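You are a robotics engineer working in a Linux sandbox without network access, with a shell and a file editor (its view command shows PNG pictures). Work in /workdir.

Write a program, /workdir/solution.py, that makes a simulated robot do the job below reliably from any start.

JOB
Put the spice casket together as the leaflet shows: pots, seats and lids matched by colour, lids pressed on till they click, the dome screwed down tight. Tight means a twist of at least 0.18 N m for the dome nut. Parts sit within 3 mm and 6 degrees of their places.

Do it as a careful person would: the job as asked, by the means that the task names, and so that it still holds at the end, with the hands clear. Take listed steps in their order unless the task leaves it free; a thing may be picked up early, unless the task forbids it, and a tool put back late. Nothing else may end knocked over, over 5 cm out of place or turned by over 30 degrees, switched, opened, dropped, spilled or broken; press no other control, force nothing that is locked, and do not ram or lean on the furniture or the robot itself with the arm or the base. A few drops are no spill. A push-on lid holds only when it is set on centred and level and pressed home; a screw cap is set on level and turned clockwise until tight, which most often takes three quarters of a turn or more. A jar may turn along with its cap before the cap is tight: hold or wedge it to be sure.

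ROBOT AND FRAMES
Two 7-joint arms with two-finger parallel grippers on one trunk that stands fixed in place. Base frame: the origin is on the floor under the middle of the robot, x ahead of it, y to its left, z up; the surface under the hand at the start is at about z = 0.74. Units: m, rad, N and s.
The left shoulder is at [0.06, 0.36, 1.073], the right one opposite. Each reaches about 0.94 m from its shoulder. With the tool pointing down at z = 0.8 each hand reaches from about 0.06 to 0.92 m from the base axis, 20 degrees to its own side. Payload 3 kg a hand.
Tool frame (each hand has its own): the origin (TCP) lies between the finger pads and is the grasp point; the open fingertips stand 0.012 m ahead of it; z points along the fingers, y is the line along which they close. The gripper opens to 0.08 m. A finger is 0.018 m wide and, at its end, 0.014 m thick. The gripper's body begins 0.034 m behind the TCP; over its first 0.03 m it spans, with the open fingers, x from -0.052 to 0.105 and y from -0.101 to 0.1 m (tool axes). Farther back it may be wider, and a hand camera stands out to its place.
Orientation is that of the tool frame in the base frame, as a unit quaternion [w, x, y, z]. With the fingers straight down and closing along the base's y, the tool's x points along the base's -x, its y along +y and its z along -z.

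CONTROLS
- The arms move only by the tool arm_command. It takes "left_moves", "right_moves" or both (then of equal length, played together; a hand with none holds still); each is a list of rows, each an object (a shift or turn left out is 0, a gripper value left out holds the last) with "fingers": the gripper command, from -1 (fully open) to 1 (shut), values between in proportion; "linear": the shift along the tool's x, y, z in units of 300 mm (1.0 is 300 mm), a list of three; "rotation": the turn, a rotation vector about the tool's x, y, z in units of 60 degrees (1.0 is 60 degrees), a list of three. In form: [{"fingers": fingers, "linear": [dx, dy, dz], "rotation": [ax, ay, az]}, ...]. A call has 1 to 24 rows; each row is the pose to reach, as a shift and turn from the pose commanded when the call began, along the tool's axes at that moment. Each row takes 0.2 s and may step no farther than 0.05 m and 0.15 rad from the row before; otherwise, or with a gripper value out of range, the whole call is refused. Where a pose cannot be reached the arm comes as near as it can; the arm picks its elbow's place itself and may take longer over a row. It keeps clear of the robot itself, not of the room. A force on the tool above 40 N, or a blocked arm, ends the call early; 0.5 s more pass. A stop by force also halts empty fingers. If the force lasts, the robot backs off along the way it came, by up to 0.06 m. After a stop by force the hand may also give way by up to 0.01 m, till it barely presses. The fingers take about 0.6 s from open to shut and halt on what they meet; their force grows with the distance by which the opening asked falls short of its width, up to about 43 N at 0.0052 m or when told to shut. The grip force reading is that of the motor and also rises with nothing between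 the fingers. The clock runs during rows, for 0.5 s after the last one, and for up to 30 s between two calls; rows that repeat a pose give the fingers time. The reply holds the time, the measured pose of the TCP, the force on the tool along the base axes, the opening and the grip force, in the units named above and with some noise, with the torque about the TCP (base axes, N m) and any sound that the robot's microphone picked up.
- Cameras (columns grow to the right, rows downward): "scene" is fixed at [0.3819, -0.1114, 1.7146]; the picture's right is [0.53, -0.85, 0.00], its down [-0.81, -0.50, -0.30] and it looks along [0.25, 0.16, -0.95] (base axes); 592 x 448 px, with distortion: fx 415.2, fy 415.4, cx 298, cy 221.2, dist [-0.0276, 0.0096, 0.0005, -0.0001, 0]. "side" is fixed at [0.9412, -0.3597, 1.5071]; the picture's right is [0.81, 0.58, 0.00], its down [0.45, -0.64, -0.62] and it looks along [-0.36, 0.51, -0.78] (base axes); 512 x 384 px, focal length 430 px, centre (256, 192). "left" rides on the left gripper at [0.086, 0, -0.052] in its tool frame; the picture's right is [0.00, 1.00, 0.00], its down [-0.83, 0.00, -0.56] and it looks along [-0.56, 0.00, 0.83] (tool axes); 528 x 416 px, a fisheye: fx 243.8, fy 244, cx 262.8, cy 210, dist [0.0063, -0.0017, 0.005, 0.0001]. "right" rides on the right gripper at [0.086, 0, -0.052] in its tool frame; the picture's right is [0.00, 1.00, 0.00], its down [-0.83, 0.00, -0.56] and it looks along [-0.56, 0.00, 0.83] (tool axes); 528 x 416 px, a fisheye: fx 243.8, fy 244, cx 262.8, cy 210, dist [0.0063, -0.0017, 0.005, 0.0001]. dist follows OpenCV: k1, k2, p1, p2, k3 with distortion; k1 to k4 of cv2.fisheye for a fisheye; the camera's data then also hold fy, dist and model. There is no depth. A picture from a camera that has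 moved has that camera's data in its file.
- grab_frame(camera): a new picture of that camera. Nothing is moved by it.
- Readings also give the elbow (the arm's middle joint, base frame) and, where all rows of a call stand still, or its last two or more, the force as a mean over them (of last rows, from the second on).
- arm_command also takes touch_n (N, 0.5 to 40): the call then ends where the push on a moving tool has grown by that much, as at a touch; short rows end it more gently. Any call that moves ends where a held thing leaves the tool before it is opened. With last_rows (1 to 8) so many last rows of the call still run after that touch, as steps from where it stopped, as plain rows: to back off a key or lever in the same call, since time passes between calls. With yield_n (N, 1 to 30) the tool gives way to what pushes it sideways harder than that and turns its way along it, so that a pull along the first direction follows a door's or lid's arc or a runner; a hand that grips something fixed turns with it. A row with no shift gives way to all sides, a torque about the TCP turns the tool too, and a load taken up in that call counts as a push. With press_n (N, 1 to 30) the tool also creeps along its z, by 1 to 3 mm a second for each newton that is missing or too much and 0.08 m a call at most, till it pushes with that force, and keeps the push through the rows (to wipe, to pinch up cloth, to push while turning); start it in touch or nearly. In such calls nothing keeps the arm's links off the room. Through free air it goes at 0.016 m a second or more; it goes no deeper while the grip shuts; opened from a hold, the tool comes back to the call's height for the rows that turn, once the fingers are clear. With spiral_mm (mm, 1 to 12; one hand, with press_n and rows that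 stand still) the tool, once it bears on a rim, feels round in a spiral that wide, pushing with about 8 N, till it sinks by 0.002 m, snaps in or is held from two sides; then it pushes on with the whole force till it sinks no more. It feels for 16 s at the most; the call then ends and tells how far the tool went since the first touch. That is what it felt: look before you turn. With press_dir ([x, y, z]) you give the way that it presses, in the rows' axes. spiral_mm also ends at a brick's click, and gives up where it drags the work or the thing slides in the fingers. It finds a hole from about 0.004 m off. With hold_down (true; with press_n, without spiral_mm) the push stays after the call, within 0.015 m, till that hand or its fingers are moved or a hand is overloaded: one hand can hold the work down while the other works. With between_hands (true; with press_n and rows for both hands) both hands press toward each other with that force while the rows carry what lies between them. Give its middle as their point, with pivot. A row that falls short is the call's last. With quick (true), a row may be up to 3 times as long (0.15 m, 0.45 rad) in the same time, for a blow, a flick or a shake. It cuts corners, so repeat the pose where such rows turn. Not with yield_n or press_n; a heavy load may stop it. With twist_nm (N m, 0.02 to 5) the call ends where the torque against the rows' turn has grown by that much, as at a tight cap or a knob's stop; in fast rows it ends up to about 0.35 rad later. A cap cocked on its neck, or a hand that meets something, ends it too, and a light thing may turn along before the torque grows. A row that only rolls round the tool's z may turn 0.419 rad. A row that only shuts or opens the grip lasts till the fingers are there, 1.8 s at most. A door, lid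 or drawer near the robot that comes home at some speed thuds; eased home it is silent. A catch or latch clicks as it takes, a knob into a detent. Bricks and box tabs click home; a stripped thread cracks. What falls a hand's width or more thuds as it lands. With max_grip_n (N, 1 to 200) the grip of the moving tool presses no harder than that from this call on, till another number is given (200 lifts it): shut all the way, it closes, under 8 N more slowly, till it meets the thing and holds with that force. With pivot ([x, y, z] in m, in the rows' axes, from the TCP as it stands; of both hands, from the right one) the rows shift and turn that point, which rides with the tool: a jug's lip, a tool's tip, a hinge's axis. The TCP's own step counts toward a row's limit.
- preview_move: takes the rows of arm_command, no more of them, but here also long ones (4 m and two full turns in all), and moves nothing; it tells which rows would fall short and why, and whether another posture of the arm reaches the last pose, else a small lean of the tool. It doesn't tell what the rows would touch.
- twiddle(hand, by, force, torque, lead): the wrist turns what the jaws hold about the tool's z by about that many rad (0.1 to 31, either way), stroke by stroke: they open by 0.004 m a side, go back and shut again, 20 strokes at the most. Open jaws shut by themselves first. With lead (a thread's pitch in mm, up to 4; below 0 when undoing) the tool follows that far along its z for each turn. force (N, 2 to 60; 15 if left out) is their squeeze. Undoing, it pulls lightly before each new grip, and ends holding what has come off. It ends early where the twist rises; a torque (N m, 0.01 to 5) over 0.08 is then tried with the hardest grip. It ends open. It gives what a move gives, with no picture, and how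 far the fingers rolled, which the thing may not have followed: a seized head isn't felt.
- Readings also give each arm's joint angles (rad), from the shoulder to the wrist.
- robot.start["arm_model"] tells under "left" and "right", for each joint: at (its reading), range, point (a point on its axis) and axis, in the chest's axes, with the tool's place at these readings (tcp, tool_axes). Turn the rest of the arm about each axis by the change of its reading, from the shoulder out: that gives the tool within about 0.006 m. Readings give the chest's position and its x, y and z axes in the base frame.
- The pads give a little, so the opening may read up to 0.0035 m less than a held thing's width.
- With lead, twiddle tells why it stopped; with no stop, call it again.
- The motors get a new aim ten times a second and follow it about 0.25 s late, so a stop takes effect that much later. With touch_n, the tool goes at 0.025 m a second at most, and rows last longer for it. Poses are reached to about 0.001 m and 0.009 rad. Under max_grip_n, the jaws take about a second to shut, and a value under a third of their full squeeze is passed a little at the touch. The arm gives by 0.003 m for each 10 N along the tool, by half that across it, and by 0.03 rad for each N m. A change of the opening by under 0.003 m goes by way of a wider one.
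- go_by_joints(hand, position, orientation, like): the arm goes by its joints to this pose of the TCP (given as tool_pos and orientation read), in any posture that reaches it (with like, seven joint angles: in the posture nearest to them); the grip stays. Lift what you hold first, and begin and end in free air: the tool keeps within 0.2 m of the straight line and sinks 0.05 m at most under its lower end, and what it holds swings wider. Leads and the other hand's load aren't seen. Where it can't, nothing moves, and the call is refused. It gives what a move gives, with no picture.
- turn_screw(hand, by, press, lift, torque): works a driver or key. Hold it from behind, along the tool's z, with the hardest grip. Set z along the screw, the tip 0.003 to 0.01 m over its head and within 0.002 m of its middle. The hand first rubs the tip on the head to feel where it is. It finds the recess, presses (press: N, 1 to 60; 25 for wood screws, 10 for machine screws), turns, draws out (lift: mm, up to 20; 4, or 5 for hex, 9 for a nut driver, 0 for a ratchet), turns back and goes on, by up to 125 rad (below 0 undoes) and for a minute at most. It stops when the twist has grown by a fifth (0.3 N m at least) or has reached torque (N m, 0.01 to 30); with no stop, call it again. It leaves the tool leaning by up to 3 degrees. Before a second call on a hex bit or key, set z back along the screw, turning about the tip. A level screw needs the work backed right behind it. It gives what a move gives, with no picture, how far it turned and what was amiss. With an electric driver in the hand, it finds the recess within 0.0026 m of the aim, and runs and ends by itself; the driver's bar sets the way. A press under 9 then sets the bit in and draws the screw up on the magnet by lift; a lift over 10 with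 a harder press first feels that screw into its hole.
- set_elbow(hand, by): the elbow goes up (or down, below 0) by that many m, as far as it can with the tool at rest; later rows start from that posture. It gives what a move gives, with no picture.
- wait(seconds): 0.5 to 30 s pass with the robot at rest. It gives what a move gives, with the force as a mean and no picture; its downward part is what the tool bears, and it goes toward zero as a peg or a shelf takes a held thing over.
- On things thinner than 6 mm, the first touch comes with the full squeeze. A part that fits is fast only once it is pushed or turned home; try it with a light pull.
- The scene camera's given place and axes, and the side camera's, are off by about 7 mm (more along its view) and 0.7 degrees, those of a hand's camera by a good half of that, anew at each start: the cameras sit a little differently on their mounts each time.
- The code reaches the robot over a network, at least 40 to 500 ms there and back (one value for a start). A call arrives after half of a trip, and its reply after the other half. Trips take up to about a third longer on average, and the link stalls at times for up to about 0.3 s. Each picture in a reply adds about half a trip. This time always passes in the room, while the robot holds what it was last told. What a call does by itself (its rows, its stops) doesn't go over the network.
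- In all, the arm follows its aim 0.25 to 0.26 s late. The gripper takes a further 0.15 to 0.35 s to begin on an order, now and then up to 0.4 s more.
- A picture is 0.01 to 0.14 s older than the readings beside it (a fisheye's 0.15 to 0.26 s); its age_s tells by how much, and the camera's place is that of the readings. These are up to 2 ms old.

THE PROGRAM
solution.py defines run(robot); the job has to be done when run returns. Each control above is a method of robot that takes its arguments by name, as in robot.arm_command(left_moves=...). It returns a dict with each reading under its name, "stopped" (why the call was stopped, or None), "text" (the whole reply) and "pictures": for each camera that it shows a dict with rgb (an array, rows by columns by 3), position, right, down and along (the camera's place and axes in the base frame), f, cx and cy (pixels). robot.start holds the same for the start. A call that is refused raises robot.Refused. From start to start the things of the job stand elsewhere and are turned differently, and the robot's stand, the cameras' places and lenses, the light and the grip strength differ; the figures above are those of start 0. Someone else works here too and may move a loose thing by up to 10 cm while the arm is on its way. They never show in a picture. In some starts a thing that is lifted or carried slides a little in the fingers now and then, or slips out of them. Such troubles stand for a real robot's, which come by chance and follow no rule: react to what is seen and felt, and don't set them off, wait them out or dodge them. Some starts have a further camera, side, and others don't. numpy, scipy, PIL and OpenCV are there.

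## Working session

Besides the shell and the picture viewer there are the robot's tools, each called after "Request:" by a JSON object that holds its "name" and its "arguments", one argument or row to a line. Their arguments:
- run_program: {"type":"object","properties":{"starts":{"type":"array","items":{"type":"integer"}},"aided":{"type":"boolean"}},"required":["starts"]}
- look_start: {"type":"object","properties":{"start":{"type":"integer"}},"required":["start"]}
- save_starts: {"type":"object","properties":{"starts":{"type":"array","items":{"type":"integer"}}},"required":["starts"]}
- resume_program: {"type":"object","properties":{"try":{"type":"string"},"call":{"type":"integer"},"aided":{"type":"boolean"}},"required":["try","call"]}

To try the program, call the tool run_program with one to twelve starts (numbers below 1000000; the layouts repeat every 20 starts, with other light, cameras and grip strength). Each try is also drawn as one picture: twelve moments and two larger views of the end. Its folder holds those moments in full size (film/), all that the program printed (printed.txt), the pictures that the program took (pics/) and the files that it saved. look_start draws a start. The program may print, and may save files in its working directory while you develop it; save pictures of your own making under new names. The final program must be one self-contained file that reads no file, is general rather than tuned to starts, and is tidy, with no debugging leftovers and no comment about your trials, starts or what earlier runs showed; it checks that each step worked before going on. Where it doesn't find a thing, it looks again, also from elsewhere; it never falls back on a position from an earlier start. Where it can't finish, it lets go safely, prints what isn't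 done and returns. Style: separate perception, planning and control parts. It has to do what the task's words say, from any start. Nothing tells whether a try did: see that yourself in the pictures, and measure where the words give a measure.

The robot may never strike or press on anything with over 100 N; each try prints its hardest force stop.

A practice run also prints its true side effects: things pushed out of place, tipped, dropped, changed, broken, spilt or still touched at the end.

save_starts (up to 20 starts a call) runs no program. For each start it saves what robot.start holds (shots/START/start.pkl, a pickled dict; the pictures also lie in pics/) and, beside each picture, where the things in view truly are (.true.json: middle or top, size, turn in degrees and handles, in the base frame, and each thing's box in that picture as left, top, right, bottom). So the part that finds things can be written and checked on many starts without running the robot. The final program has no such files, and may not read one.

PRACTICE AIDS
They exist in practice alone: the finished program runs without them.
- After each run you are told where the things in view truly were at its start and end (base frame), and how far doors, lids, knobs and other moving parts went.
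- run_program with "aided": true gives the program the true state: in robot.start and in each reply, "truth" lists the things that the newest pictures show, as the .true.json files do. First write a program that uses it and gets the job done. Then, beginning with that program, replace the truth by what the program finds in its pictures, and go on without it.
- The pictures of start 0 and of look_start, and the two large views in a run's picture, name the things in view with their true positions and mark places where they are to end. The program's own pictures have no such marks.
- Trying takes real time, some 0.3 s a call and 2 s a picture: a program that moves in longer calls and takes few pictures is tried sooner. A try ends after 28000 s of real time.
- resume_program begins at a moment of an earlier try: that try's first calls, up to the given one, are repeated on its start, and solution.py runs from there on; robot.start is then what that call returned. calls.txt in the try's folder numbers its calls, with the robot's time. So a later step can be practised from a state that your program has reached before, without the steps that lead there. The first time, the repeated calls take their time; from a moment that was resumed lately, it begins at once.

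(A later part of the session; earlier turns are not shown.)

```bash
cd /workdir && grep -v "^ *[0-9.]*   #" runs/012_start51/log.txt | cut -c1-210 | head -150
```

```text
 111.4 SEE dish [564.5 104.8 804. ] tilt 6.7 sup 0.88 | err [-0.5 -0.2  1. ] true tilt 6 (#72)
 111.4 SEE dome [720.  291.4 796.5] tilt 0.0 sup 0.85 | err [ 0.  -0.6  0.5] true tilt 0 (#72)
 111.4 SEE red pot [800. -30. 771.] tilt 0.0 sup 0.76 | err [0. 0. 0.] true tilt 0 (#72)
 111.4 SEE green pot [ 561.  -220.4  759. ] tilt 0.0 sup 0.82 | err [ 0.  -0.4  0. ] true tilt 0 (#72)
 111.4 SEE blue pot [639.8 -30.  771. ] tilt 0.0 sup 0.70 | err [-0.2 -0.   0. ] true tilt 0 (#72)
 111.4 SEE white pot [ 800.2 -106.2  771. ] tilt 0.0 sup 0.82 | err [ 0.2 -0.2  0. ] true tilt 0 (#72)
 111.4 SEE red lid [ 568.1 -150.3  751.5] tilt 0.0 sup 0.93 | err [ 0.1 -0.3  0.5] true tilt 0 (#72)
 111.4 SEE green lid [734.1 -10.1 763.5] tilt 0.0 sup 0.86 | err [ 0.1 -0.1  0.5] true tilt 0 (#72)
 111.4 SEE blue lid [ 825.1 -229.7  759.7] tilt 35.6 sup 0.73 | err [0.1 0.3 0.7] true tilt 34 (#72)
 111.4 SEE white lid [ 727.  -146.3  763.5] tilt 0.0 sup 0.70 | err [ 0.  -0.3  0.5] true tilt 0 (#72)
 111.4 SEE nut [563.8 -91.3 755. ] tilt 0.0 sup 0.84 | err [-0.2 -0.3  0. ] true tilt 0 (#72)
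 111.4 TAKE dish right cost 4.1 direct False z [ 1.2 -0.  -9.9] cpu 31
 153.3 SEE dish [564.4 105.2 803.7] tilt 6.6 sup 0.91 | err [-0.6  0.2  0.7] true tilt 6 (#80)
 164.9 ASIDE
 169.1 GRIP dish [519.8 104.3 818. ] tilt 0.4 sup 0.89 | err [-0.2  0.3 -0. ] true tilt 0 (#90) moved [0.4 0.5 0.2] [-0.2 -0.3  0.1] foot [ 0.1  0.7 88.1] pitch 0.2
 185.8 SEE dish [520.4 104.9 795. ] tilt 0.0 sup 0.89 | err [-0.6 -0.1 -0. ] true tilt 0 (#101)
 185.8 TAKE blue pot right cost 1.9 direct True z [ -0.   0. -10.] cpu 40
 201.9 SEE blue pot [639.3 -30.2 771. ] tilt 0.0 sup 0.67 | err [-0.7 -0.2  0. ] true tilt 0 (#105)
 225.3 GRIP blue pot [549.5 130.4 886.5] tilt 0.4 sup 0.81 | err [-0.5  0.4  0.5] true tilt 0 (#117) moved [ 0.4  0.6 -0.4] [ 0.1 -0.3  0. ] foot [ 0.7  0.6 33.2] pitch 0.3
 225.3 SEE dish [520.7 104.7 795. ] tilt 0.0 sup 0.91 | err [-0.3 -0.3  0. ] true tilt 0 (#117)
 235.9 HEIGHT 0.4
 242.9 SEE dish [520.9 104.8 795. ] tilt 0.0 sup 0.82 | err [-0.1 -0.2  0. ] true tilt 0 (#129)
 242.9 FITTED blue pot [555.9 126.5 764. ] tilt 0.0 sup 0.68 | err [-0.1  0.5  0. ] true tilt 0 (#129) off home [1.2 0.3 0. ]
 242.9 PRINT blue pot: in place
 242.9 TAKE green pot right cost 2.1 direct True z [ -0.   0. -10.] cpu 48
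 254.8 SEE green pot [ 561.1 -219.9  759. ] tilt 0.0 sup 0.89 | err [0.1 0.1 0. ] true tilt 0 (#133)
 273.4 GRIP green pot [545.6  73.5 883.5] tilt 0.4 sup 0.85 | err [0.6 0.5 0.5] true tilt 0 (#144) moved [-0.3  0.3 -0.2] [ 0.3  0.  -0. ] foot [ 0.1  0.2 35.2] pitch -0.0
 273.4 SEE dish [521.1 104.6 795. ] tilt 0.0 sup 0.88 | err [ 0.1 -0.4  0. ] true tilt 0 (#144)
 286.8 HEIGHT 0.1
 294.2 SEE dish [520.8 104.4 795. ] tilt 0.0 sup 0.85 | err [-0.2 -0.6  0. ] true tilt 0 (#158)
 294.2 FITTED green pot [542.   70.9 764. ] tilt 0.0 sup 0.60 | err [ 0.  -0.1  0. ] true tilt 0 (#158) off home [-0.2  0.2 -0. ]
 294.2 PRINT green pot: in place
 294.2 TAKE white pot right cost 2.5 direct True z [ 1.9  0.5 -9.8] cpu 54
 294.2 TAKE white pot right cost 2.6 direct True z [ 1.7  1.  -9.8] cpu 58
 294.2 TAKE white pot right cost 2.7 direct True z [ -0.   0. -10.] cpu 63
 315.7 SEE white pot [ 799.7 -105.4  771. ] tilt 0.0 sup 0.65 | err [-0.3  0.6  0. ] true tilt 0 (#164)
 334.6 GRIP white pot [496.2 133.2 887.9] tilt 1.2 sup 0.85 | err [-0.8  0.2 -1.1] true tilt 0 (#174) moved [-0.9  0.4  0.4] [ 0.1  1.2 -0. ] foot [-0.2  0.4 33.9] pitch -1.2
 334.6 SEE dish [520.8 104.5 795. ] tilt 0.0 sup 0.64 | err [-0.2 -0.5  0. ] true tilt 0 (#174)
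 334.6 PRINT trouble: the white pot cannot be put in with this grip
 334.6 ASIDE
 342.6 GRIP white pot [ 505.  -244.2  779. ] tilt 0.3 sup 0.69 | err [-1.   0.8 -1. ] true tilt 1 (#178) moved [-0.  -0.2  0.3] [ 0.1 -0.2 -0. ] foot [-0.3  0.2 34.2] pitch -1.0
 359.7 SEE white pot [ 502.3 -250.3  759. ] tilt 0.0 sup 0.72 | err [-0.7 -0.3  0. ] true tilt 0 (#189)
 359.7 TAKE white pot right cost 1.9 direct True z [ -0.  -0. -10.] cpu 70
 368.9 SEE white pot [ 502.3 -249.9  759. ] tilt 0.0 sup 0.63 | err [-0.7  0.1  0. ] true tilt 0 (#193)
 388.6 GRIP white pot [496.6 135.1 886.1] tilt 1.2 sup 0.84 | err [-1.4  0.1 -0.9] true tilt 0 (#204) moved [-0.1  0.5  0.5] [ 0.2  1.  -0. ] foot [ 0.9  0.4 33.8] pitch -1.3
 388.6 SEE dish [520.7 104.3 795. ] tilt 0.0 sup 0.70 | err [-0.3 -0.7  0. ] true tilt 0 (#204)
 399.5 HEIGHT -0.6
 406.4 SEE dish [520.5 104.5 795. ] tilt 0.0 sup 0.64 | err [-0.5 -0.5  0. ] true tilt 0 (#216)
 406.4 FITTED white pot [499.8 138.6 764. ] tilt 0.0 sup 0.49 | err [-0.2  0.6  0. ] true tilt 0 (#216) off home [ 0.8  0.3 -0. ]
 406.4 PRINT white pot: in place
 406.4 TAKE red pot right cost 3.3 direct True z [ 1.9  0.5 -9.8] cpu 76
 415.6 SEE red pot [799.6 -30.2 771. ] tilt 0.0 sup 0.69 | err [-0.4 -0.2  0. ] true tilt 0 (#220)
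 435.5 GRIP red pot [460.1  67.  870.9] tilt 0.6 sup 0.83 | err [-0.9 -1.  -1.1] true tilt 0 (#231) moved [-1.  -0.2  1.1] [0.1 0.9 0. ] foot [-6.  -0.2 34.8] pitch 10.7
 435.5 SEE dish [520.7 104.6 795. ] tilt 0.0 sup 0.81 | err [-0.3 -0.4  0. ] true tilt 0 (#231)
 450.0 HEIGHT -1.1
 457.1 SEE dish [520.8 104.2 795. ] tilt 0.0 sup 0.74 | err [-0.2 -0.8  0. ] true tilt 0 (#245)
 457.1 FITTED red pot [486.9  82.7 764. ] tilt 0.0 sup 0.43 | err [-0.1 -0.3  0. ] true tilt 0 (#245) off home [-0.2 -0.1 -0. ]
 457.1 PRINT red pot: in place
 457.1 TAKE white lid right cost 0.9 direct True z [ -0.  -0. -10.] cpu 83
 457.1 TAKE white lid right cost 0.9 direct True z [ -0.  -0. -10.] cpu 89
 477.2 SEE white lid [ 726.9 -145.1  763.5] tilt 0.0 sup 0.71 | err [-0.1  0.9  0.5] true tilt 0 (#250)
 497.0 GRIP white lid [498.8 137.7 878.8] tilt 0.6 sup 0.70 | err [-0.2 -0.3  0.8] true tilt 1 (#261) moved [ 0.2  0.3 -0.8] [ 0.1  0.5 -0. ] foot [ 2.1  0.3 23.6] pitch 0.0
 497.0 SEE dish [520.4 104.7 795. ] tilt 0.0 sup 0.57 | err [-0.6 -0.3  0. ] true tilt 0 (#261)
 497.0 FITTED white pot [500.6 138.3 764. ] tilt 0.0 sup 0.49 | err [0.6 0.3 0. ] true tilt 0 (#261) off home [ 1.6 -0.2 -0. ]
 508.3 HEIGHT 5.9
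 513.7 GRIP white lid [499.9 134.7 879.6] tilt 5.5 sup 0.69 | err [-1.1 -0.3  0.6] true tilt 6 (#273) moved [1.  0.  0.1] [ 0.2  5.3 -0. ] foot [ 4.2  0.3 23.6] pitch -5.3
 513.7 SEE dish [520.5 104.5 795. ] tilt 0.0 sup 0.53 | err [-0.5 -0.5  0. ] true tilt 0 (#273)
 513.7 FITTED white pot [501. 138. 764.] tilt 0.0 sup 0.43 | err [ 1. -0.  0.] true tilt 0 (#273) off home [ 1.9 -0.3 -0. ]
 525.4 HEIGHT 1.7
 535.2 SEE dish [520.4 104.4 795. ] tilt 0.0 sup 0.62 | err [-0.6 -0.6  0. ] true tilt 0 (#287)
 535.2 FITTED white lid [499.1 138.2 788.5] tilt 0.0 sup 0.64 | err [-0.9  0.2 -0.5] true tilt 0 (#287) off home [0. 0. 0.]
 535.2 PRINT white lid: in place
 535.2 TAKE red lid right cost 0.9 direct True z [ -0.   0. -10.] cpu 96
 547.3 SEE red lid [ 568.4 -149.7  751.5] tilt 0.0 sup 0.85 | err [0.4 0.3 0.5] true tilt 0 (#291)
 574.8 GRIP red lid [479.8 107.4 873.2] tilt 3.0 sup 0.76 | err [-1.2  0.4 -0.8] true tilt 1 (#306) moved [-1.2  0.2  0.8] [-0.2  2.9  0. ] foot [ 0.5  0.2 26.2] pitch -2.6
 574.8 SEE dish [520.8 104.3 795. ] tilt 0.0 sup 0.77 | err [-0.2 -0.7  0. ] true tilt 0 (#306)
 574.8 FITTED red pot [486.4  82.8 764. ] tilt 0.0 sup 0.50 | err [-0.6 -0.2  0. ] true tilt 0 (#306) off home [-0.6 -0.1  0. ]
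 583.0 HEIGHT 0.6
 592.1 SEE dish [520.7 104.2 795. ] tilt 0.0 sup 0.77 | err [-0.3 -0.8  0. ] true tilt 0 (#317)
 592.1 FITTED red lid [486.7  82.2 788.5] tilt 0.0 sup 0.69 | err [-1.3 -0.8 -0.5] true tilt 0 (#317) off home [-0.3 -0.4 -0. ]
 592.1 PRINT red lid: in place
 592.1 TAKE green lid right cost 1.0 direct True z [ -0.  -0. -10.] cpu 104
 592.1 TAKE green lid right cost 1.0 direct True z [ -0.  -0. -10.] cpu 107
 608.2 SEE green lid [734.5  -9.6 763.5] tilt 0.0 sup 0.80 | err [0.5 0.4 0.5] true tilt 0 (#322)
 627.1 GRIP green lid [552.   75.3 878.6] tilt 0.8 sup 0.81 | err [0.  0.3 0.6] true tilt 0 (#333) moved [ 0.8  0.3 -0.4] [ 0.1  0.7 -0. ] foot [-0.9  0.2 23.7] pitch -0.7
 627.1 SEE dish [521.5 104.4 795. ] tilt 0.0 sup 0.78 | err [ 0.5 -0.6  0. ] true tilt 0 (#333)
 627.1 FITTED green pot [542.3  71.1 764. ] tilt 0.0 sup 0.42 | err [-0.7  0.1  0. ] true tilt 0 (#333) off home [-0.6  0.4 -0. ]
 640.3 HEIGHT 1.8
 649.8 SEE dish [521.4 104.4 795. ] tilt 0.0 sup 0.82 | err [ 0.4 -0.6  0. ] true tilt 0 (#348)
 649.8 FITTED green lid [542.9  71.4 788.5] tilt 0.0 sup 0.87 | err [-0.1 -0.6 -0.5] true tilt 0 (#348) off home [-0.1  0.7 -0. ]
 649.8 PRINT green lid: in place
 649.8 TAKE blue lid right cost 2.1 direct True z [-0.1  5.8 -8.1] cpu 111
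 663.3 SEE blue lid [ 825.  -229.6  759.9] tilt 33.5 sup 0.84 | err [-0.   0.4  0.9] true tilt 34 (#356)
 682.9 GRIP blue lid [545.8 130.7 876. ] tilt 1.1 sup 0.76 | err [-0.2 -0.3  1. ] true tilt 2 (#367) moved [ 0.6  0.6 -0.9] [-0.  -0.9 -0. ] foot [ 0.3  0.6 23. ] pitch 1.1
 682.9 SEE dish [521.2 104.4 795. ] tilt 0.0 sup 0.74 | err [ 0.2 -0.6  0. ] true tilt 0 (#367)
 682.9 FITTED blue pot [555.8 126.1 764. ] tilt 0.0 sup 0.63 | err [-0.2  0.1  0. ] true tilt 0 (#367) off home [0.9 0.  0. ]
 693.1 HEIGHT 2.3
 702.7 SEE dish [521.  104.5 795. ] tilt 0.0 sup 0.73 | err [-0.  -0.5  0. ] true tilt 0 (#380)
 702.7 FITTED blue lid [555.3 125.7 788.5] tilt 0.0 sup 0.69 | err [-0.7  0.7 -0.5] true tilt 0 (#380) off home [ 0.6 -0.3  0. ]
 702.7 PRINT blue lid: in place
 702.7 TAKE dome left cost 0.4 direct True z [ -0.  -0. -10.] cpu 114
 718.0 SEE dome [720.5 291.4 796.5] tilt 0.0 sup 0.78 | err [ 0.5 -0.6  0.5] true tilt 0 (#386)
 736.2 GRIP dome [400.9  66.1 914.1] tilt 1.5 sup 0.41 | err [-0.1  0.1  1.1] true tilt 0 (#396) moved [-0.9  0.1 -0.7] [-0.1 -1.2 -0. ] foot [-1.4  0.1 86. ] pitch 1.4
 736.2 SEE dish [521.4 103.9 795. ] tilt 0.0 sup 0.73 | err [ 0.4 -1.1 -0. ] true tilt 0 (#396)
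 751.6 HEIGHT 1.5
 758.5 SEE dish [520.9 103.  795. ] tilt 0.0 sup 0.78 | err [-0.1 -1.  -0. ] true tilt 0 (#410)
 758.5 FITTED dome [520.9 103.  795. ] tilt 0.0 sup 0.78 | err [-0.1 -0.   0. ] true tilt 0 (#410) off home [ 0.  -0.1  0. ]
 758.5 PRINT dome: in place
 758.5 TAKE nut left cost 0.8 direct True z [ -0.   0. -10.] cpu 117
 770.2 SEE nut [564.6 -91.2 755. ] tilt 0.0 sup 0.84 | err [ 0.6 -0.2 -0. ] true tilt 0 (#415)
 788.1 GRIP nut [524.1 102.2 910.1] tilt 0.4 sup 0.84 | err [ 0.1 -0.8  2.1] true tilt 1 (#426) moved [ 0.6 -0.2 -1.9] [-0.1  0.2  0. ] foot [ 0.5 -0.2 14.3] pitch -0.5
 788.1 SEE dish [522.  103.3 795. ] tilt 0.0 sup 0.63 | err [ 1.  -0.7 -0. ] true tilt 0 (#426)
 788.1 FITTED post [522.  103.3 795. ] tilt 0.0 sup 0.00 off home [0. 0. 0.]
 794.9 HEIGHT 11.9
 799.9 GRIP nut [525.4 104.6 911.2] tilt 0.3 sup 0.86 | err [ 0.4 -0.4  2.2] true tilt 1 (#435) moved [-0.1 -0.2 -0. ] [-0.   0.5 -0. ] foot [ 0.5 -0.4 14.2] pitch -1.0
 799.9 SEE dish [522.1 103.  795. ] tilt 0.0 sup 0.62 | err [ 1.1 -1.  -0. ] true tilt 0 (#435)
 799.9 FITTED post [522.1 103.  795. ] tilt 0.0 sup 0.00 off home [0. 0. 0.]
 808.2 HEIGHT 9.6
 813.4 GRIP nut [524.4 102.5 910.3] tilt 0.4 sup 0.84 | err [ 0.4 -0.5  1.3] true tilt 1 (#445) moved [ 0.7 -0.1  0.3] [ 0.  -0.3  0. ] foot [ 1.1 -0.5 14.5] pitch -0.7
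 813.4 SEE dish [522.2 103.1 795. ] tilt 0.0 sup 0.63 | err [ 1.2 -1.9  0. ] true tilt 0 (#445)
 813.4 FITTED post [522.2 103.1 795. ] tilt 0.0 sup 0.00 off home [0. 0. 0.]
 821.7 HEIGHT 9.3
 824.8 HEIGHT 8.9
 830.7 HEIGHT 8.2
 835.8 HEIGHT 7.3
 849.2 HEIGHT 7.3
 855.6 HEIGHT 7.1
 872.6 HEIGHT 6.5
 877.0 HEIGHT 5.5
 893.3 HEIGHT 5.8
 897.8 HEIGHT 4.9
 915.4 HEIGHT 5.8
 919.9 HEIGHT 4.9
 937.6 HEIGHT 3.8
 942.1 HEIGHT 2.9
 959.6 HEIGHT 1.6
 965.5 HEIGHT 1.1
 970.1 HEIGHT 0.4
 983.6 HEIGHT 0.2
 987.8 HEIGHT -0.2
1012.2 SEE dish [521.2 105.2 795. ] tilt 0.0 sup 0.61 | err [0.2 0.2 0. ] true tilt 0 (#538)
1012.2 FITTED nut [521.5 104.5 854.7] tilt 0.0 sup 0.72 | err [ 0.5 -0.5 -0.3] true tilt 0 (#538) off home [ 0.3 -0.7  0. ]
1012.2 PRINT nut: in place
```

```bash
cd /workdir && awk '$1>785' runs/012_start51/log.txt | cut -c1-230 | head -150
```

```text
 786.5   #424 l 7r [  12.7  196.5 -155.6] [ 0  0 -3]  -> [524.3 102.2 909. ] F [0.1, -0.7, -0.1] Tz 0.0 w 27.5 40.9 q [-0.2  0.1  0.7  0.6] 
 788.1   #426 picture 55
 788.1 GRIP nut [524.1 102.2 910.1] tilt 0.4 sup 0.84 | err [ 0.1 -0.8  2.1] true tilt 1 (#426) moved [ 0.6 -0.2 -1.9] [-0.1  0.2  0. ] foot [ 0.5 -0.2 14.3] pitch -0.5
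 788.1 SEE dish [522.  103.3 795. ] tilt 0.0 sup 0.63 | err [ 1.  -0.7 -0. ] true tilt 0 (#426)
 788.1 FITTED post [522.  103.3 795. ] tilt 0.0 sup 0.00 off home [0. 0. 0.]
 791.7   #428 l 1r [ 2.   1.3 24.4] [0 0 0]  -> [521.  104.3 885.5] F [-0.3, 0.3, -0.3] Tz 0.01 w 27.5 41.1 q [-0.2  0.1  0.6  0.6] 
 793.2   #429 l 2r [-1.  -0.8 17.3] [-1  0  0]  -> [522.1 103.4 868. ] F [-0.6, -0.1, -0.3] Tz 0.0 w 27.5 40.6 q [-0.2  0.1  0.6  0.6] 
 794.9   #430 l 6r [ 0.1 -0.  15.2] [0 0 0] {'touch_n': 4.0} -> [523.8 101.8 865.1] F [-0.4, 0.1, -0.1] Tz 0.0 w 27.5 41.0 q [-0.2  0.1  0.6  0.6] 
 794.9 HEIGHT 11.9
 796.4   #431 l 2r [ -0.1   0.1 -31. ] [0 0 0]  -> [523.5 101.9 897. ] F [-0.8, -0.3, -0.9] Tz 0.01 w 27.5 41.3 q [-0.2  0.1  0.6  0.6] 
 798.4   #433 l 1r [ -2.3   2.  -12.2] [0 0 0]  -> [525.8 105.3 909.6] F [0.0, -0.3, -0.4] Tz 0.04 w 27.5 41.2 q [-0.2  0.   0.7  0.6] 
 799.9   #435 picture 56
 799.9 GRIP nut [525.4 104.6 911.2] tilt 0.3 sup 0.86 | err [ 0.4 -0.4  2.2] true tilt 1 (#435) moved [-0.1 -0.2 -0. ] [-0.   0.5 -0. ] foot [ 0.5 -0.4 14.2] pitch -1.0
 799.9 SEE dish [522.1 103.  795. ] tilt 0.0 sup 0.62 | err [ 1.1 -1.  -0. ] true tilt 0 (#435)
 799.9 FITTED post [522.1 103.  795. ] tilt 0.0 sup 0.00 off home [0. 0. 0.]
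 803.4   #437 l 1r [ 3.9 -1.  25.4] [0 0 0]  -> [521.  103.3 883.1] F [0.8, -1.0, -0.8] Tz 0.02 w 27.5 41.1 q [-0.2  0.1  0.6  0.6] 
 804.9   #438 l 2r [-1.1 -0.  15. ] [ 0  0 -1]  -> [522.7 102.8 867.4] F [-0.1, 0.1, -1.4] Tz -0.01 w 27.5 41.1 q [-0.2  0.1  0.5  0.6] 
 806.4   #439 l 2r [ 0.3  0.7 -0.8] [0 0 0]  -> [522.4 103.8 868.1] F [0.4, 0.3, -0.8] Tz -0.02 w 27.5 40.6 q [-0.2  0.1  0.5  0.6] 
 808.2   #440 l 6r [ 0.3  0.1 15.2] [0 0 0] {'touch_n': 4.0} -> [522.2 104.7 862.7] F [0.8, 0.0, 0.2] Tz -0.02 w 27.4 41.0 q [-0.2  0.1  0.5  0.6] 
 808.2 HEIGHT 9.6
 809.7   #441 l 2r [ -0.7  -0.1 -31. ] [0 0 0]  -> [522.6 103.7 896.6] F [0.1, 0.0, -0.7] Tz 0.03 w 27.4 40.8 q [-0.2  0.1  0.6  0.6] 
 811.7   #443 l 1r [ -1.6  -0.2 -12.6] [0 0 0]  -> [525.  103.2 908.9] F [0.1, 0.4, -0.5] Tz 0.01 w 27.4 41.3 q [-0.2  0.   0.7  0.7] 
 813.4   #445 picture 57
 813.4 GRIP nut [524.4 102.5 910.3] tilt 0.4 sup 0.84 | err [ 0.4 -0.5  1.3] true tilt 1 (#445) moved [ 0.7 -0.1  0.3] [ 0.  -0.3  0. ] foot [ 1.1 -0.5 14.5] pitch -0.7
 813.4 SEE dish [522.2 103.1 795. ] tilt 0.0 sup 0.63 | err [ 1.2 -1.9  0. ] true tilt 0 (#445)
 813.4 FITTED post [522.2 103.1 795. ] tilt 0.0 sup 0.00 off home [0. 0. 0.]
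 817.1   #447 l 1r [ 2.4  0.8 24.5] [0 0 0]  -> [523.3 103.6 883.6] F [-1.0, 0.3, -0.6] Tz -0.01 w 27.4 41.2 q [-0.2  0.1  0.6  0.6] 
 818.5   #448 l 2r [ 0.4  0.3 15.2] [0 0 0]  -> [522.2 104.  868.6] F [-0.9, -0.3, -0.6] Tz 0.02 w 27.4 40.9 q [-0.2  0.1  0.6  0.6] 
 819.9   #449 l 2r [-0.8 -0.4  0.2] [0 0 0]  -> [523.2 103.9 868. ] F [0.2, 0.1, -0.4] Tz 0.03 w 27.4 40.8 q [-0.2  0.1  0.6  0.6] 
 821.7   #450 l 6r [ 0.2  0.  15.2] [0 0 0] {'touch_n': 4.0} -> [523.4 104.  862.7] F [-0.9, -0.3, -0.8] Tz 0.01 w 27.4 41.0 q [-0.2  0.1  0.5  0.6] 
 821.7 HEIGHT 9.3
 824.8   #451 l 10r [1.1 0.7 0. ] [  0   0 -66] {'press_n': 3.0} -> [521.9 104.  862.3] F [-1.8, -0.4, 0.6] Tz -0.2 w 27.0 42.0 q [-0.3  0.2  0.5  1.7] 
 824.8 HEIGHT 8.9
 830.7   #452 l 24r [ 0.8 -1.4 -0. ] [  0   0 165] {'twist_nm': 0.14, 'press_n': 5.0} -> [523.  103.3 861.6] F [-5.3, 0.7, 5.6] Tz 0.0 w 27.0 40.9 q [ 0.1 -0.1  0.5 -1. ] 
 830.7 HEIGHT 8.2
 835.8   #453 l 20r [-0.2 -1.1 -0. ] [  0   0 136] {'twist_nm': 0.14, 'press_n': 5.0} -> [522.7 104.5 860.7] F [-2.2, 3.6, 6.4] Tz 0.04 w 26.9 41.2 q [ 0.6 -0.3  0.6 -3.2] 
 835.8 HEIGHT 7.3
 837.3   #454 l 2r [ 0.2 -0.1 -0. ] [ 0  0 11] {'twist_nm': 0.14, 'press_n': 5.0} -> [522.8 104.5 860.6] F [-0.9, 4.7, 6.2] Tz 0.05 w 26.9 40.4 q [ 0.6 -0.4  0.6 -3.3] 
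 838.5   #455 l 1r [ 0.  -0.  -2.1] [0 0 0]  -> [522.8 104.5 860.6] F [-3.0, 4.3, 2.5] Tz -0.01 w 26.9 40.7 q [ 0.6 -0.4  0.6 -3.3] 
 840.6   #456 l 2r [0. 0. 0.] [0 0 0]  -> [522.7 104.4 860.6] F [-0.3, -1.2, -0.1] Tz -0.01 w 40.2 0.1 q [ 0.6 -0.4  0.6 -3.3] 
 844.4   #457 l 14r [0. 0. 0.] [ 0  0 67]  -> [523.  103.4 860.6] F [0.2, -0.1, -0.2] Tz -0.01 w 40.2 0.0 q [-0.2  0.1  0.5  1.4] 
 846.0   #458 l 2r [-0.8 -0.6  0. ] [-1  0  0]  -> [524.  102.7 860.8] F [0.7, -0.7, -0.3] Tz 0.0 w 40.2 0.0 q [-0.2  0.1  0.6  1.4] 
 847.4   #459 l 2r [-0.9  0.6  0.2] [0 0 0]  -> [524.  103.8 860.8] F [-0.1, 0.1, 1.2] Tz 0.0 w 40.2 0.0 q [-0.2  0.1  0.6  1.4] 
 849.2   #460 l 2r [0. 0. 0.] [0 0 0] {'max_grip_n': 200.0} -> [523.6 104.  860.7] F [0.9, -0.7, 0.4] Tz 0.0 w 27.1 41.0 q [-0.2  0.1  0.6  1.4] 
 849.2 HEIGHT 7.3
 855.6   #461 l 14r [0. 0. 0.] [  0   0 -85] {'twist_nm': 0.14, 'press_n': 5.0} -> [520.5 104.  860.5] F [-8.7, 1.9, 3.5] Tz -0.01 w 27.1 40.7 q [ 0.6 -0.4  0.6 -3. ] 
 855.6 HEIGHT 7.1
 856.9   #462 l 1r [0. 0. 0.] [ 0  0 19] {'twist_nm': 0.14, 'press_n': 5.0} -> [520.8 104.7 860. ] F [-9.2, 3.1, 4.5] Tz 0.02 w 27.1 41.2 q [ 0.7 -0.4  0.6 -3.3] 
 858.2   #463 l 1r [ 0.   0.  -1.4] [0 0 0]  -> [521.  104.4 860.2] F [-7.2, 2.2, 1.4] Tz 0.0 w 27.1 40.3 q [ 0.7 -0.4  0.6 -3.3] 
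 861.0   #464 l 2r [0. 0. 0.] [0 0 0]  -> [520.4 104.6 859.7] F [0.3, -0.1, -0.1] Tz 0.01 w 40.1 0.1 q [ 0.7 -0.4  0.6 -3.3] 
 864.8   #465 l 14r [0. 0. 0.] [ 0  0 69]  -> [524.  104.2 861.7] F [1.4, -0.6, 0.6] Tz -0.03 w 40.1 0.2 q [-0.1  0.1  0.6  1.5] 
 866.2   #466 l 2r [1.4 2.9 2. ] [0 0 0]  -> [521.2 105.2 859.6] F [-0.1, 0.7, 0.4] Tz -0.01 w 40.1 0.0 q [-0.1  0.1  0.5  1.4] 
 867.8   #467 l 2r [ 0.7 -0.  -0.1] [0 0 0]  -> [520.2 104.3 859.7] F [-1.2, -1.1, 0.5] Tz 0.0 w 40.1 0.0 q [-0.1  0.1  0.6  1.4] 
 869.2   #468 l 2r [-0.6 -0.4 -0. ] [0 0 0]  -> [520.  103.7 859.6] F [0.0, 0.6, 0.0] Tz -0.03 w 40.1 0.1 q [-0.1  0.1  0.5  1.5] 
 870.7   #469 l 2r [-1.2 -0.2 -0.1] [0 0 0]  -> [520.4 104.7 859.9] F [-0.1, -0.5, -0.3] Tz 0.0 w 40.1 0.0 q [-0.1  0.1  0.6  1.5] 
 872.6   #470 l 2r [0. 0. 0.] [0 0 0] {'max_grip_n': 200.0} -> [520.7 104.5 859.9] F [1.7, -0.8, 0.9] Tz -0.01 w 27.3 41.1 q [-0.1  0.1  0.6  1.5] 
 872.6 HEIGHT 6.5
 877.0   #471 l 14r [0. 0. 0.] [  0   0 -84] {'twist_nm': 0.14, 'press_n': 5.0} -> [519.9 106.2 858.9] F [-2.6, 4.0, 4.3] Tz -0.01 w 27.3 41.1 q [ 0.7 -0.4  0.6 -3. ] 
 877.0 HEIGHT 5.5
 878.3   #472 l 1r [0. 0. 0.] [ 0  0 20] {'twist_nm': 0.14, 'press_n': 5.0} -> [521.  105.8 858.8] F [-0.8, 2.1, 2.7] Tz -0.01 w 27.3 41.6 q [ 0.7 -0.5  0.6 -3.3] 
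 879.7   #473 l 1r [-0.  -0.  -0.7] [0 0 0]  -> [521.  105.8 858.8] F [1.8, 2.2, 0.0] Tz -0.02 w 27.3 41.0 q [ 0.7 -0.5  0.6 -3.3] 
 881.3   #474 l 2r [0. 0. 0.] [0 0 0]  -> [520.9 105.8 858.7] F [0.3, 0.2, 0.2] Tz 0.01 w 40.0 0.0 q [ 0.7 -0.5  0.6 -3.3] 
 885.1   #475 l 14r [0. 0. 0.] [ 0  0 68]  -> [521.  105.5 858.8] F [-0.1, 0.8, -0.3] Tz 0.02 w 40.0 0.0 q [-0.1  0.1  0.6  1.4] 
 886.6   #476 l 2r [-0.3  0.2  0.1] [0 0 0]  -> [521.8 106.  858.8] F [0.2, 0.7, 0.1] Tz 0.02 w 40.0 0.1 q [-0.1  0.   0.5  1.4] 
 888.1   #477 l 2r [0.6 0.5 0.1] [0 0 0]  -> [520.  105.3 858.8] F [-0.8, -0.4, 0.2] Tz 0.01 w 40.0 0.1 q [-0.1  0.   0.5  1.4] 
 889.6   #478 l 2r [-1.  -0.5  0.1] [0 0 0]  -> [521.  105.2 857.9] F [0.0, 0.2, -0.2] Tz 0.01 w 40.0 0.1 q [-0.1  0.1  0.5  1.4] 
 891.1   #479 l 2r [-0.5  0.4 -0.8] [0 0 0]  -> [521.  105.8 859.1] F [0.5, 0.2, -0.6] Tz -0.01 w 40.0 0.0 q [-0.1  0.   0.5  1.4] 
 893.3   #480 l 2r [0. 0. 0.] [0 0 0] {'max_grip_n': 200.0} -> [521.1 105.7 859.2] F [0.2, -0.3, 0.0] Tz -0.02 w 27.2 40.6 q [-0.1  0.   0.5  1.4] 
 893.3 HEIGHT 5.8
 897.8   #481 l 14r [0. 0. 0.] [  0   0 -86] {'twist_nm': 0.14, 'press_n': 5.0} -> [519.7 105.7 858.3] F [-3.5, 2.4, 5.3] Tz 0.04 w 27.2 41.2 q [ 0.7 -0.5  0.6 -3. ] 
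 897.8 HEIGHT 4.9
 899.0   #482 l 1r [0. 0. 0.] [ 0  0 20] {'twist_nm': 0.14, 'press_n': 5.0} -> [520.1 105.9 858.2] F [-3.2, 3.3, 5.6] Tz 0.0 w 27.2 41.5 q [ 0.8 -0.5  0.6 -3.3] 
 900.2   #483 l 1r [-0.   0.  -1.8] [0 0 0]  -> [520.1 105.9 858.2] F [-2.5, 2.1, 0.9] Tz -0.01 w 27.2 40.7 q [ 0.8 -0.5  0.6 -3.3] 
 902.1   #484 l 2r [0. 0. 0.] [0 0 0]  -> [521.1 105.7 858.1] F [0.3, -0.2, 0.3] Tz -0.01 w 40.0 0.1 q [ 0.8 -0.5  0.6 -3.3] 
 906.2   #485 l 14r [0. 0. 0.] [ 0  0 69]  -> [521.1 105.8 858.3] F [0.4, 0.4, -0.3] Tz -0.02 w 40.0 0.0 q [-0.   0.   0.5  1.4] 
 907.7   #486 l 2r [0.5 0.9 0.2] [0 0 0]  -> [519.5 106.3 858. ] F [0.1, -0.6, 0.0] Tz 0.02 w 40.0 0.0 q [-0.   0.   0.5  1.4] 
 909.2   #487 l 2r [-0.  -0.7 -0.1] [0 0 0]  -> [520.6 105.6 858. ] F [-0.1, 0.2, 0.1] Tz 0.02 w 40.0 0.1 q [-0.   0.   0.5  1.4] 
 910.6   #488 l 2r [ 0.1  0.6 -0.1] [0 0 0]  -> [520.5 105.6 858. ] F [0.5, -0.5, 0.5] Tz 0.02 w 40.0 0.1 q [-0.   0.   0.5  1.4] 
 912.1   #489 l 2r [ 0.   0.5 -0.1] [0 0 0]  -> [519.7 105.9 858.1] F [-0.4, -0.1, 0.5] Tz -0.01 w 40.0 0.1 q [-0.   0.   0.5  1.4] 
 913.6   #490 l 2r [-0.2 -0.3 -0. ] [0 0 0]  -> [519.6 105.8 859.2] F [-0.1, 0.0, -0.8] Tz -0.02 w 40.0 0.0 q [-0.   0.   0.5  1.4] 
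 915.4   #491 l 2r [0. 0. 0.] [0 0 0] {'max_grip_n': 200.0} -> [521.  105.5 859.2] F [1.7, -0.7, -0.2] Tz -0.03 w 27.0 41.7 q [-0.   0.   0.5  1.4] 
 915.4 HEIGHT 5.8
 919.9   #492 l 14r [0. 0. 0.] [  0   0 -88] {'twist_nm': 0.14, 'press_n': 5.0} -> [520.2 105.5 858.3] F [-0.4, 1.3, 5.4] Tz -0.03 w 27.0 41.2 q [ 0.8 -0.5  0.6 -3. ] 
 919.9 HEIGHT 4.9
 921.5   #493 l 2r [0. 0. 0.] [ 0  0 21] {'twist_nm': 0.14, 'press_n': 5.0} -> [520.4 105.6 858.3] F [-0.2, 0.9, 3.5] Tz 0.03 w 27.0 41.1 q [ 0.8 -0.6  0.6 -3.3] 
 922.7   #494 l 1r [ 0. -0. -1.] [0 0 0]  -> [520.4 105.6 858.3] F [1.6, 0.1, 3.3] Tz -0.01 w 27.0 41.2 q [ 0.8 -0.6  0.6 -3.3] 
 924.6   #495 l 2r [0. 0. 0.] [0 0 0]  -> [520.2 105.8 856.9] F [0.0, 0.4, 0.3] Tz -0.02 w 40.0 0.0 q [ 0.8 -0.6  0.6 -3.3] 
 928.5   #496 l 14r [0. 0. 0.] [ 0  0 69]  -> [519.9 106.8 857.7] F [0.3, 0.5, -0.1] Tz -0.02 w 40.0 0.1 q [-0.   0.   0.5  1.4] 
 930.0   #497 l 2r [ 0.6 -1.2  0.8] [0 0 0]  -> [519.5 105.2 856.5] F [0.0, 0.6, -0.4] Tz -0.01 w 40.0 0.0 q [-0.   0.   0.5  1.4] 
 931.4   #498 l 2r [-0.9 -0.5 -0.4] [0 0 0]  -> [521.5 104.8 857.4] F [-0.5, -0.1, -0.2] Tz 0.03 w 40.0 0.1 q [-0.   0.   0.5  1.4] 
 932.8   #499 l 2r [0.1 1.3 0.5] [0 0 0]  -> [519.9 105.1 857.2] F [-0.6, -0.4, 0.0] Tz -0.01 w 40.0 0.1 q [-0.   0.   0.5  1.4] 
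 934.3   #500 l 2r [-0.7 -0.1  0.3] [0 0 0]  -> [521.2 106.1 856.3] F [0.1, -0.3, 0.5] Tz -0.01 w 40.0 0.0 q [-0.   0.   0.5  1.4] 
 935.7   #501 l 2r [ 0.9  0.3 -0.6] [0 0 0]  -> [520.  105.2 857.2] F [0.1, -0.5, 0.0] Tz -0.01 w 40.0 0.1 q [-0.   0.   0.5  1.4] 
 937.6   #502 l 2r [0. 0. 0.] [0 0 0] {'max_grip_n': 200.0} -> [520.1 105.2 857.2] F [0.3, -0.7, 0.1] Tz 0.0 w 27.1 40.5 q [-0.   0.   0.5  1.4] 
 937.6 HEIGHT 3.8
 942.1   #503 l 14r [0. 0. 0.] [  0   0 -89] {'twist_nm': 0.14, 'press_n': 5.0} -> [520.3 105.2 856.3] F [-0.8, 1.2, 5.4] Tz -0.01 w 27.1 40.8 q [ 0.8 -0.5  0.6 -3. ] 
 942.1 HEIGHT 2.9
 943.6   #504 l 2r [0. 0. 0.] [ 0  0 22] {'twist_nm': 0.14, 'press_n': 5.0} -> [520.2 105.1 856.2] F [-0.6, 0.8, 3.3] Tz -0.02 w 27.1 41.2 q [ 0.8 -0.6  0.6 -3.3] 
 944.8   #505 l 1r [ 0.   0.  -0.9] [0 0 0]  -> [520.2 105.1 856.2] F [-1.8, 0.9, 2.4] Tz -0.01 w 27.1 40.8 q [ 0.8 -0.6  0.6 -3.3] 
 946.5   #506 l 2r [0. 0. 0.] [0 0 0]  -> [520.4 105.1 855.2] F [-0.3, -0.4, 0.1] Tz -0.01 w 39.8 0.0 q [ 0.8 -0.6  0.6 -3.3] 
 950.3   #507 l 14r [0. 0. 0.] [ 0  0 69]  -> [519.8 104.6 855.6] F [0.3, 0.4, 0.2] Tz 0.0 w 39.8 0.2 q [-0.   0.   0.5  1.4] 
 951.8   #508 l 2r [-0.6  0.   0.4] [0 0 0]  -> [519.9 105.9 854.6] F [0.1, 0.2, 1.0] Tz 0.0 w 39.8 0.1 q [-0.  -0.   0.5  1.4] 
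 953.2   #509 l 2r [ 0.4 -0.8 -0.6] [0 0 0]  -> [520.7 104.3 854.4] F [0.0, 0.4, 0.0] Tz -0.03 w 39.8 0.0 q [-0.  -0.   0.5  1.4] 
 954.7   #510 l 2r [-0.3  0.9 -0.8] [0 0 0]  -> [520.6 104.5 856.2] F [0.1, 0.1, -0.2] Tz -0.02 w 39.8 0.0 q [-0.   0.   0.5  1.4] 
 956.2   #511 l 2r [-0.2  0.7  1. ] [0 0 0]  -> [520.1 105.5 854.9] F [-0.1, 0.3, -0.9] Tz 0.01 w 39.8 0.1 q [-0.   0.   0.5  1.4] 
 957.6   #512 l 2r [ 0.3 -0.3 -0.3] [0 0 0]  -> [520.2 105.4 854.9] F [0.0, -0.2, -0.2] Tz -0.04 w 39.8 0.0 q [-0.  -0.   0.5  1.4] 
 959.6   #513 l 2r [0. 0. 0.] [0 0 0] {'max_grip_n': 200.0} -> [520.6 105.4 855. ] F [-1.1, 1.0, -0.5] Tz 0.02 w 27.1 41.0 q [-0.  -0.   0.5  1.4] 
 959.6 HEIGHT 1.6
 965.5   #514 l 24r [0. 0. 0.] [  0   0 165] {'twist_nm': 0.14, 'press_n': 8.0} -> [520.2 105.  854.5] F [-1.8, -0.7, 5.5] Tz 0.03 w 27.1 41.1 q [ 0.5 -0.3  0.5 -1.3] 
 965.5 HEIGHT 1.1
 970.1   #515 l 18r [0. 0. 0.] [  0   0 117] {'twist_nm': 0.14, 'press_n': 8.0} -> [520.2 105.5 853.8] F [-1.7, 2.2, 8.4] Tz 0.01 w 27.0 40.7 q [ 0.8 -0.6  0.6 -3.1] 
 970.1 HEIGHT 0.4
 971.7   #516 l 2r [0. 0. 0.] [ 0  0 12] {'twist_nm': 0.14, 'press_n': 8.0} -> [520.3 105.5 853.8] F [-3.0, 2.1, 8.6] Tz -0.01 w 27.0 40.7 q [ 0.9 -0.6  0.6 -3.3] 
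 973.1   #517 l 1r [ 0.  0. -3.] [0 0 0]  -> [520.3 105.5 853.8] F [0.3, -3.3, 0.1] Tz 0.02 w 27.0 41.0 q [ 0.9 -0.6  0.6 -3.3] 
 974.8   #518 l 2r [0. 0. 0.] [0 0 0]  -> [520.4 106.5 853.6] F [0.1, 0.4, -1.0] Tz 0.0 w 40.0 0.1 q [ 0.9 -0.6  0.6 -3.3] 
 978.7   #519 l 14r [0. 0. 0.] [ 0  0 68]  -> [520.6 105.4 853.6] F [0.0, 0.8, -0.4] Tz -0.02 w 40.0 0.0 q [ 0.  -0.   0.5  1.4] 
 980.2   #520 l 2r [ 0.2  0.3 -0. ] [0 0 0]  -> [519.6 105.6 853.4] F [0.2, 0.5, 0.1] Tz -0.02 w 40.0 0.2 q [ 0.  -0.   0.5  1.3] 
 981.8   #521 l 2r [-0.4 -0.6 -0.2] [0 0 0]  -> [520.6 105.2 853.6] F [-0.3, 0.0, 0.3] Tz -0.02 w 40.0 0.1 q [ 0.  -0.   0.5  1.3] 
 983.6   #522 l 2r [0. 0. 0.] [0 0 0] {'max_grip_n': 200.0} -> [520.6 105.2 853.6] F [-0.7, 0.3, -0.2] Tz 0.0 w 27.2 40.7 q [ 0.  -0.   0.5  1.3] 
 983.6 HEIGHT 0.2
 987.8   #523 l 24r [0. 0. 0.] [  0   0 165] {'twist_nm': 0.14, 'press_n': 8.0} -> [520.7 105.  853.2] F [0.9, -0.1, -0.3] Tz 0.02 w 27.2 41.3 q [ 0.3 -0.2  0.5 -0.2] 
 987.8 HEIGHT -0.2
 989.6   #524 l 2r [0. 0. 0.] [0 0 0]  -> [520.7 105.  853.2] F [0.7, 0.4, -0.2] Tz 0.01 w 40.0 0.1 q [ 0.3 -0.2  0.5 -0.2] 
 991.9   #525 l 6r [0. 0. 0.] [   0    0 -115]  -> [520.8 105.2 852.4] F [-0.2, -0.5, 0.7] Tz -0.01 w 40.0 0.0 q [-0.   0.   0.5  1.6] 
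 993.4   #526 l 2r [ 0.3  0.1 -0.8] [0 0 0]  -> [520.8 105.4 853.6] F [0.5, -0.3, 0.1] Tz 0.03 w 40.0 0.0 q [-0.   0.   0.5  1.7] 
 994.9   #527 l 2r [ 0.4 -0.   0.4] [0 0 0]  -> [520.7 105.5 853.6] F [0.4, -0.2, -0.9] Tz -0.03 w 40.0 0.2 q [-0.   0.   0.5  1.6] 
 996.3   #528 l 2r [ 0.5 -0.1  0.4] [0 0 0]  -> [520.6 104.3 852.5] F [0.1, -1.0, -0.1] Tz -0.01 w 40.0 0.0 q [-0.   0.   0.5  1.6] 
 997.9   #529 l 2r [-0.6  0.2 -0.7] [0 0 0]  -> [520.7 106.  854. ] F [0.8, -0.1, -0.1] Tz -0.03 w 40.0 0.0 q [-0.   0.   0.5  1.7] 
 999.4   #530 l 2r [ 1.  -0.3  0.8] [0 0 0]  -> [520.5 105.1 853.1] F [0.7, -0.8, 0.1] Tz -0.01 w 40.0 0.0 q [-0.   0.   0.5  1.6] 
1001.2   #531 l 2r [0. 0. 0.] [0 0 0] {'max_grip_n': 200.0} -> [520.3 104.  853.1] F [-0.9, 0.6, 1.1] Tz -0.06 w 26.8 40.9 q [-0.   0.   0.5  1.6] 
1003.8   #532 l 23r [0. 0. 0.] [ 0  0 52] {'twist_nm': 0.28, 'press_n': 8.0} -> [520.3 104.2 853.1] F [0.0, -1.1, -0.1] Tz -0.16 w 26.8 40.4 q [-0.   0.   0.5  1.5] 
1005.6   #533 l 2r [0. 0. 0.] [0 0 0]  -> [520.3 104.2 853.1] F [-0.2, -0.7, 0.6] Tz -0.03 w 40.1 0.1 q [-0.   0.   0.5  1.5] 
1007.1   #534 l 2r [  0.1  -0.1 -30. ] [0 0 0]  -> [520.1 103.4 881.4] F [1.0, -0.2, -0.8] Tz 0.01 w 40.1 0.0 q [-0.   0.   0.6  1.5] 
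1010.8   #536 l 9r [ -2.9  -4.  -57.9] [ 0 -1 49]  -> [524.7 105.1 940.9] F [-0.5, -0.4, -0.2] Tz 0.02 w 40.1 0.0 q [ 0.1 -0.   0.7  0.7] 
1012.2   #538 picture 58
1012.2 SEE dish [521.2 105.2 795. ] tilt 0.0 sup 0.61 | err [0.2 0.2 0. ] true tilt 0 (#538)
1012.2 FITTED nut [521.5 104.5 854.7] tilt 0.0 sup 0.72 | err [ 0.5 -0.5 -0.3] true tilt 0 (#538) off home [ 0.3 -0.7  0. ]
1012.2 PRINT nut: in place
1017.9   #540 l 11r [  49.4  411.1 -138.6] [ 0  1 10]  -> [ 403.1  498.4 1078.9] F [-1.4, 0.6, -0.6] Tz 0.0 w 80.1 0.2 q [-0.4 -0.2  1.1 -0.2] 
```

```bash
cd /workdir && grep -n "left the tool\|slipped\|heard" runs/012_start47/log.txt runs/012_start40/log.txt | cut -c1-330; ls runs/012_start47 runs/012_start47/* | head -40
```

```text
runs/012_start47/log.txt:208: 325.0   #233 l 10r [-200.8  176.2 -138.1] [ 0  0 22]  -> [752.9 237.5 900. ] F [0.1, 0.0, -0.2] Tz -0.01 w 0.0 27.7 q [ 0.1 -0.1  0.9 -0.2] heard: thud
runs/012_start47/log.txt:209: 325.0 PRINT trouble: the left arm was stopped: stopped in row 10 (left hand): the held thing left the tool; the commanded pose is now the measured one
runs/012_start47/log.txt:236: 363.2   #259 l 9r [ 0. -0. 12.] [0 0 0] {'touch_n': 12.0} -> [748.9 226.5 812.1] F [0.2, -1.3, 0.0] Tz 0.01 w 13.0 20.4 q [ 0.1 -0.1  0.8 -0.2] heard: snap
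runs/012_start47/log.txt:266: 401.0   #287 l 9r [ 0.1  0.  12. ] [0 0 0] {'touch_n': 10.0} -> [748.1 282.6 812.1] F [0.3, -0.1, -0.7] Tz 0.01 w 12.6 20.5 q [-0.2  0.1  0.8  0.9] heard: snap
runs/012_start47/log.txt:286: 425.3 PRINT trouble: the left arm was stopped: stopped in row 8 (left hand): the held thing left the tool; the commanded pose is now the measured one
runs/012_start47/log.txt:312: 459.3   #331 l 9r [ 0.  0. 12.] [0 0 0] {'touch_n': 12.0} -> [692.3 227.3 812.4] F [0.2, -0.3, 0.8] Tz -0.01 w 12.8 21.0 q [ 0.4 -0.4  0.7 -1.8] heard: snap
runs/012_start47/log.txt:344: 498.7   #361 l 9r [ 4.4  0.  11.1] [0 0 0] {'touch_n': 12.0} -> [692.8 282.3 813.2] F [0.3, 0.3, 1.1] Tz 0.03 w 13.0 21.0 q [ 0.4  0.2  0.3 -1.1] heard: snap
runs/012_start40/log.txt:202: 335.9 PRINT trouble: the left arm was stopped: stopped in row 6 (left hand): the held thing left the tool; the commanded pose is now the measured one
runs/012_start47/cal.pkl
runs/012_start47/calls.txt
runs/012_start47/film.png
runs/012_start47/log.pkl
runs/012_start47/log.txt
runs/012_start47/printed.txt
runs/012_start47/solution.py

runs/012_start47:
cal.pkl
calls.txt
film
film.png
log.pkl
log.txt
pics
printed.txt
solution.py

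runs/012_start47/film:
00_0s.png
01_25s.png
02_56s.png
03_109s.png
04_143s.png
05_184s.png
06_249s.png
07_313s.png
08_394s.png
09_486s.png
10_603s.png
11_737s.png

runs/012_start47/pics:
000_left.json
000_left.png
000_right.json
000_right.png
000_scene.json
000_scene.png
```

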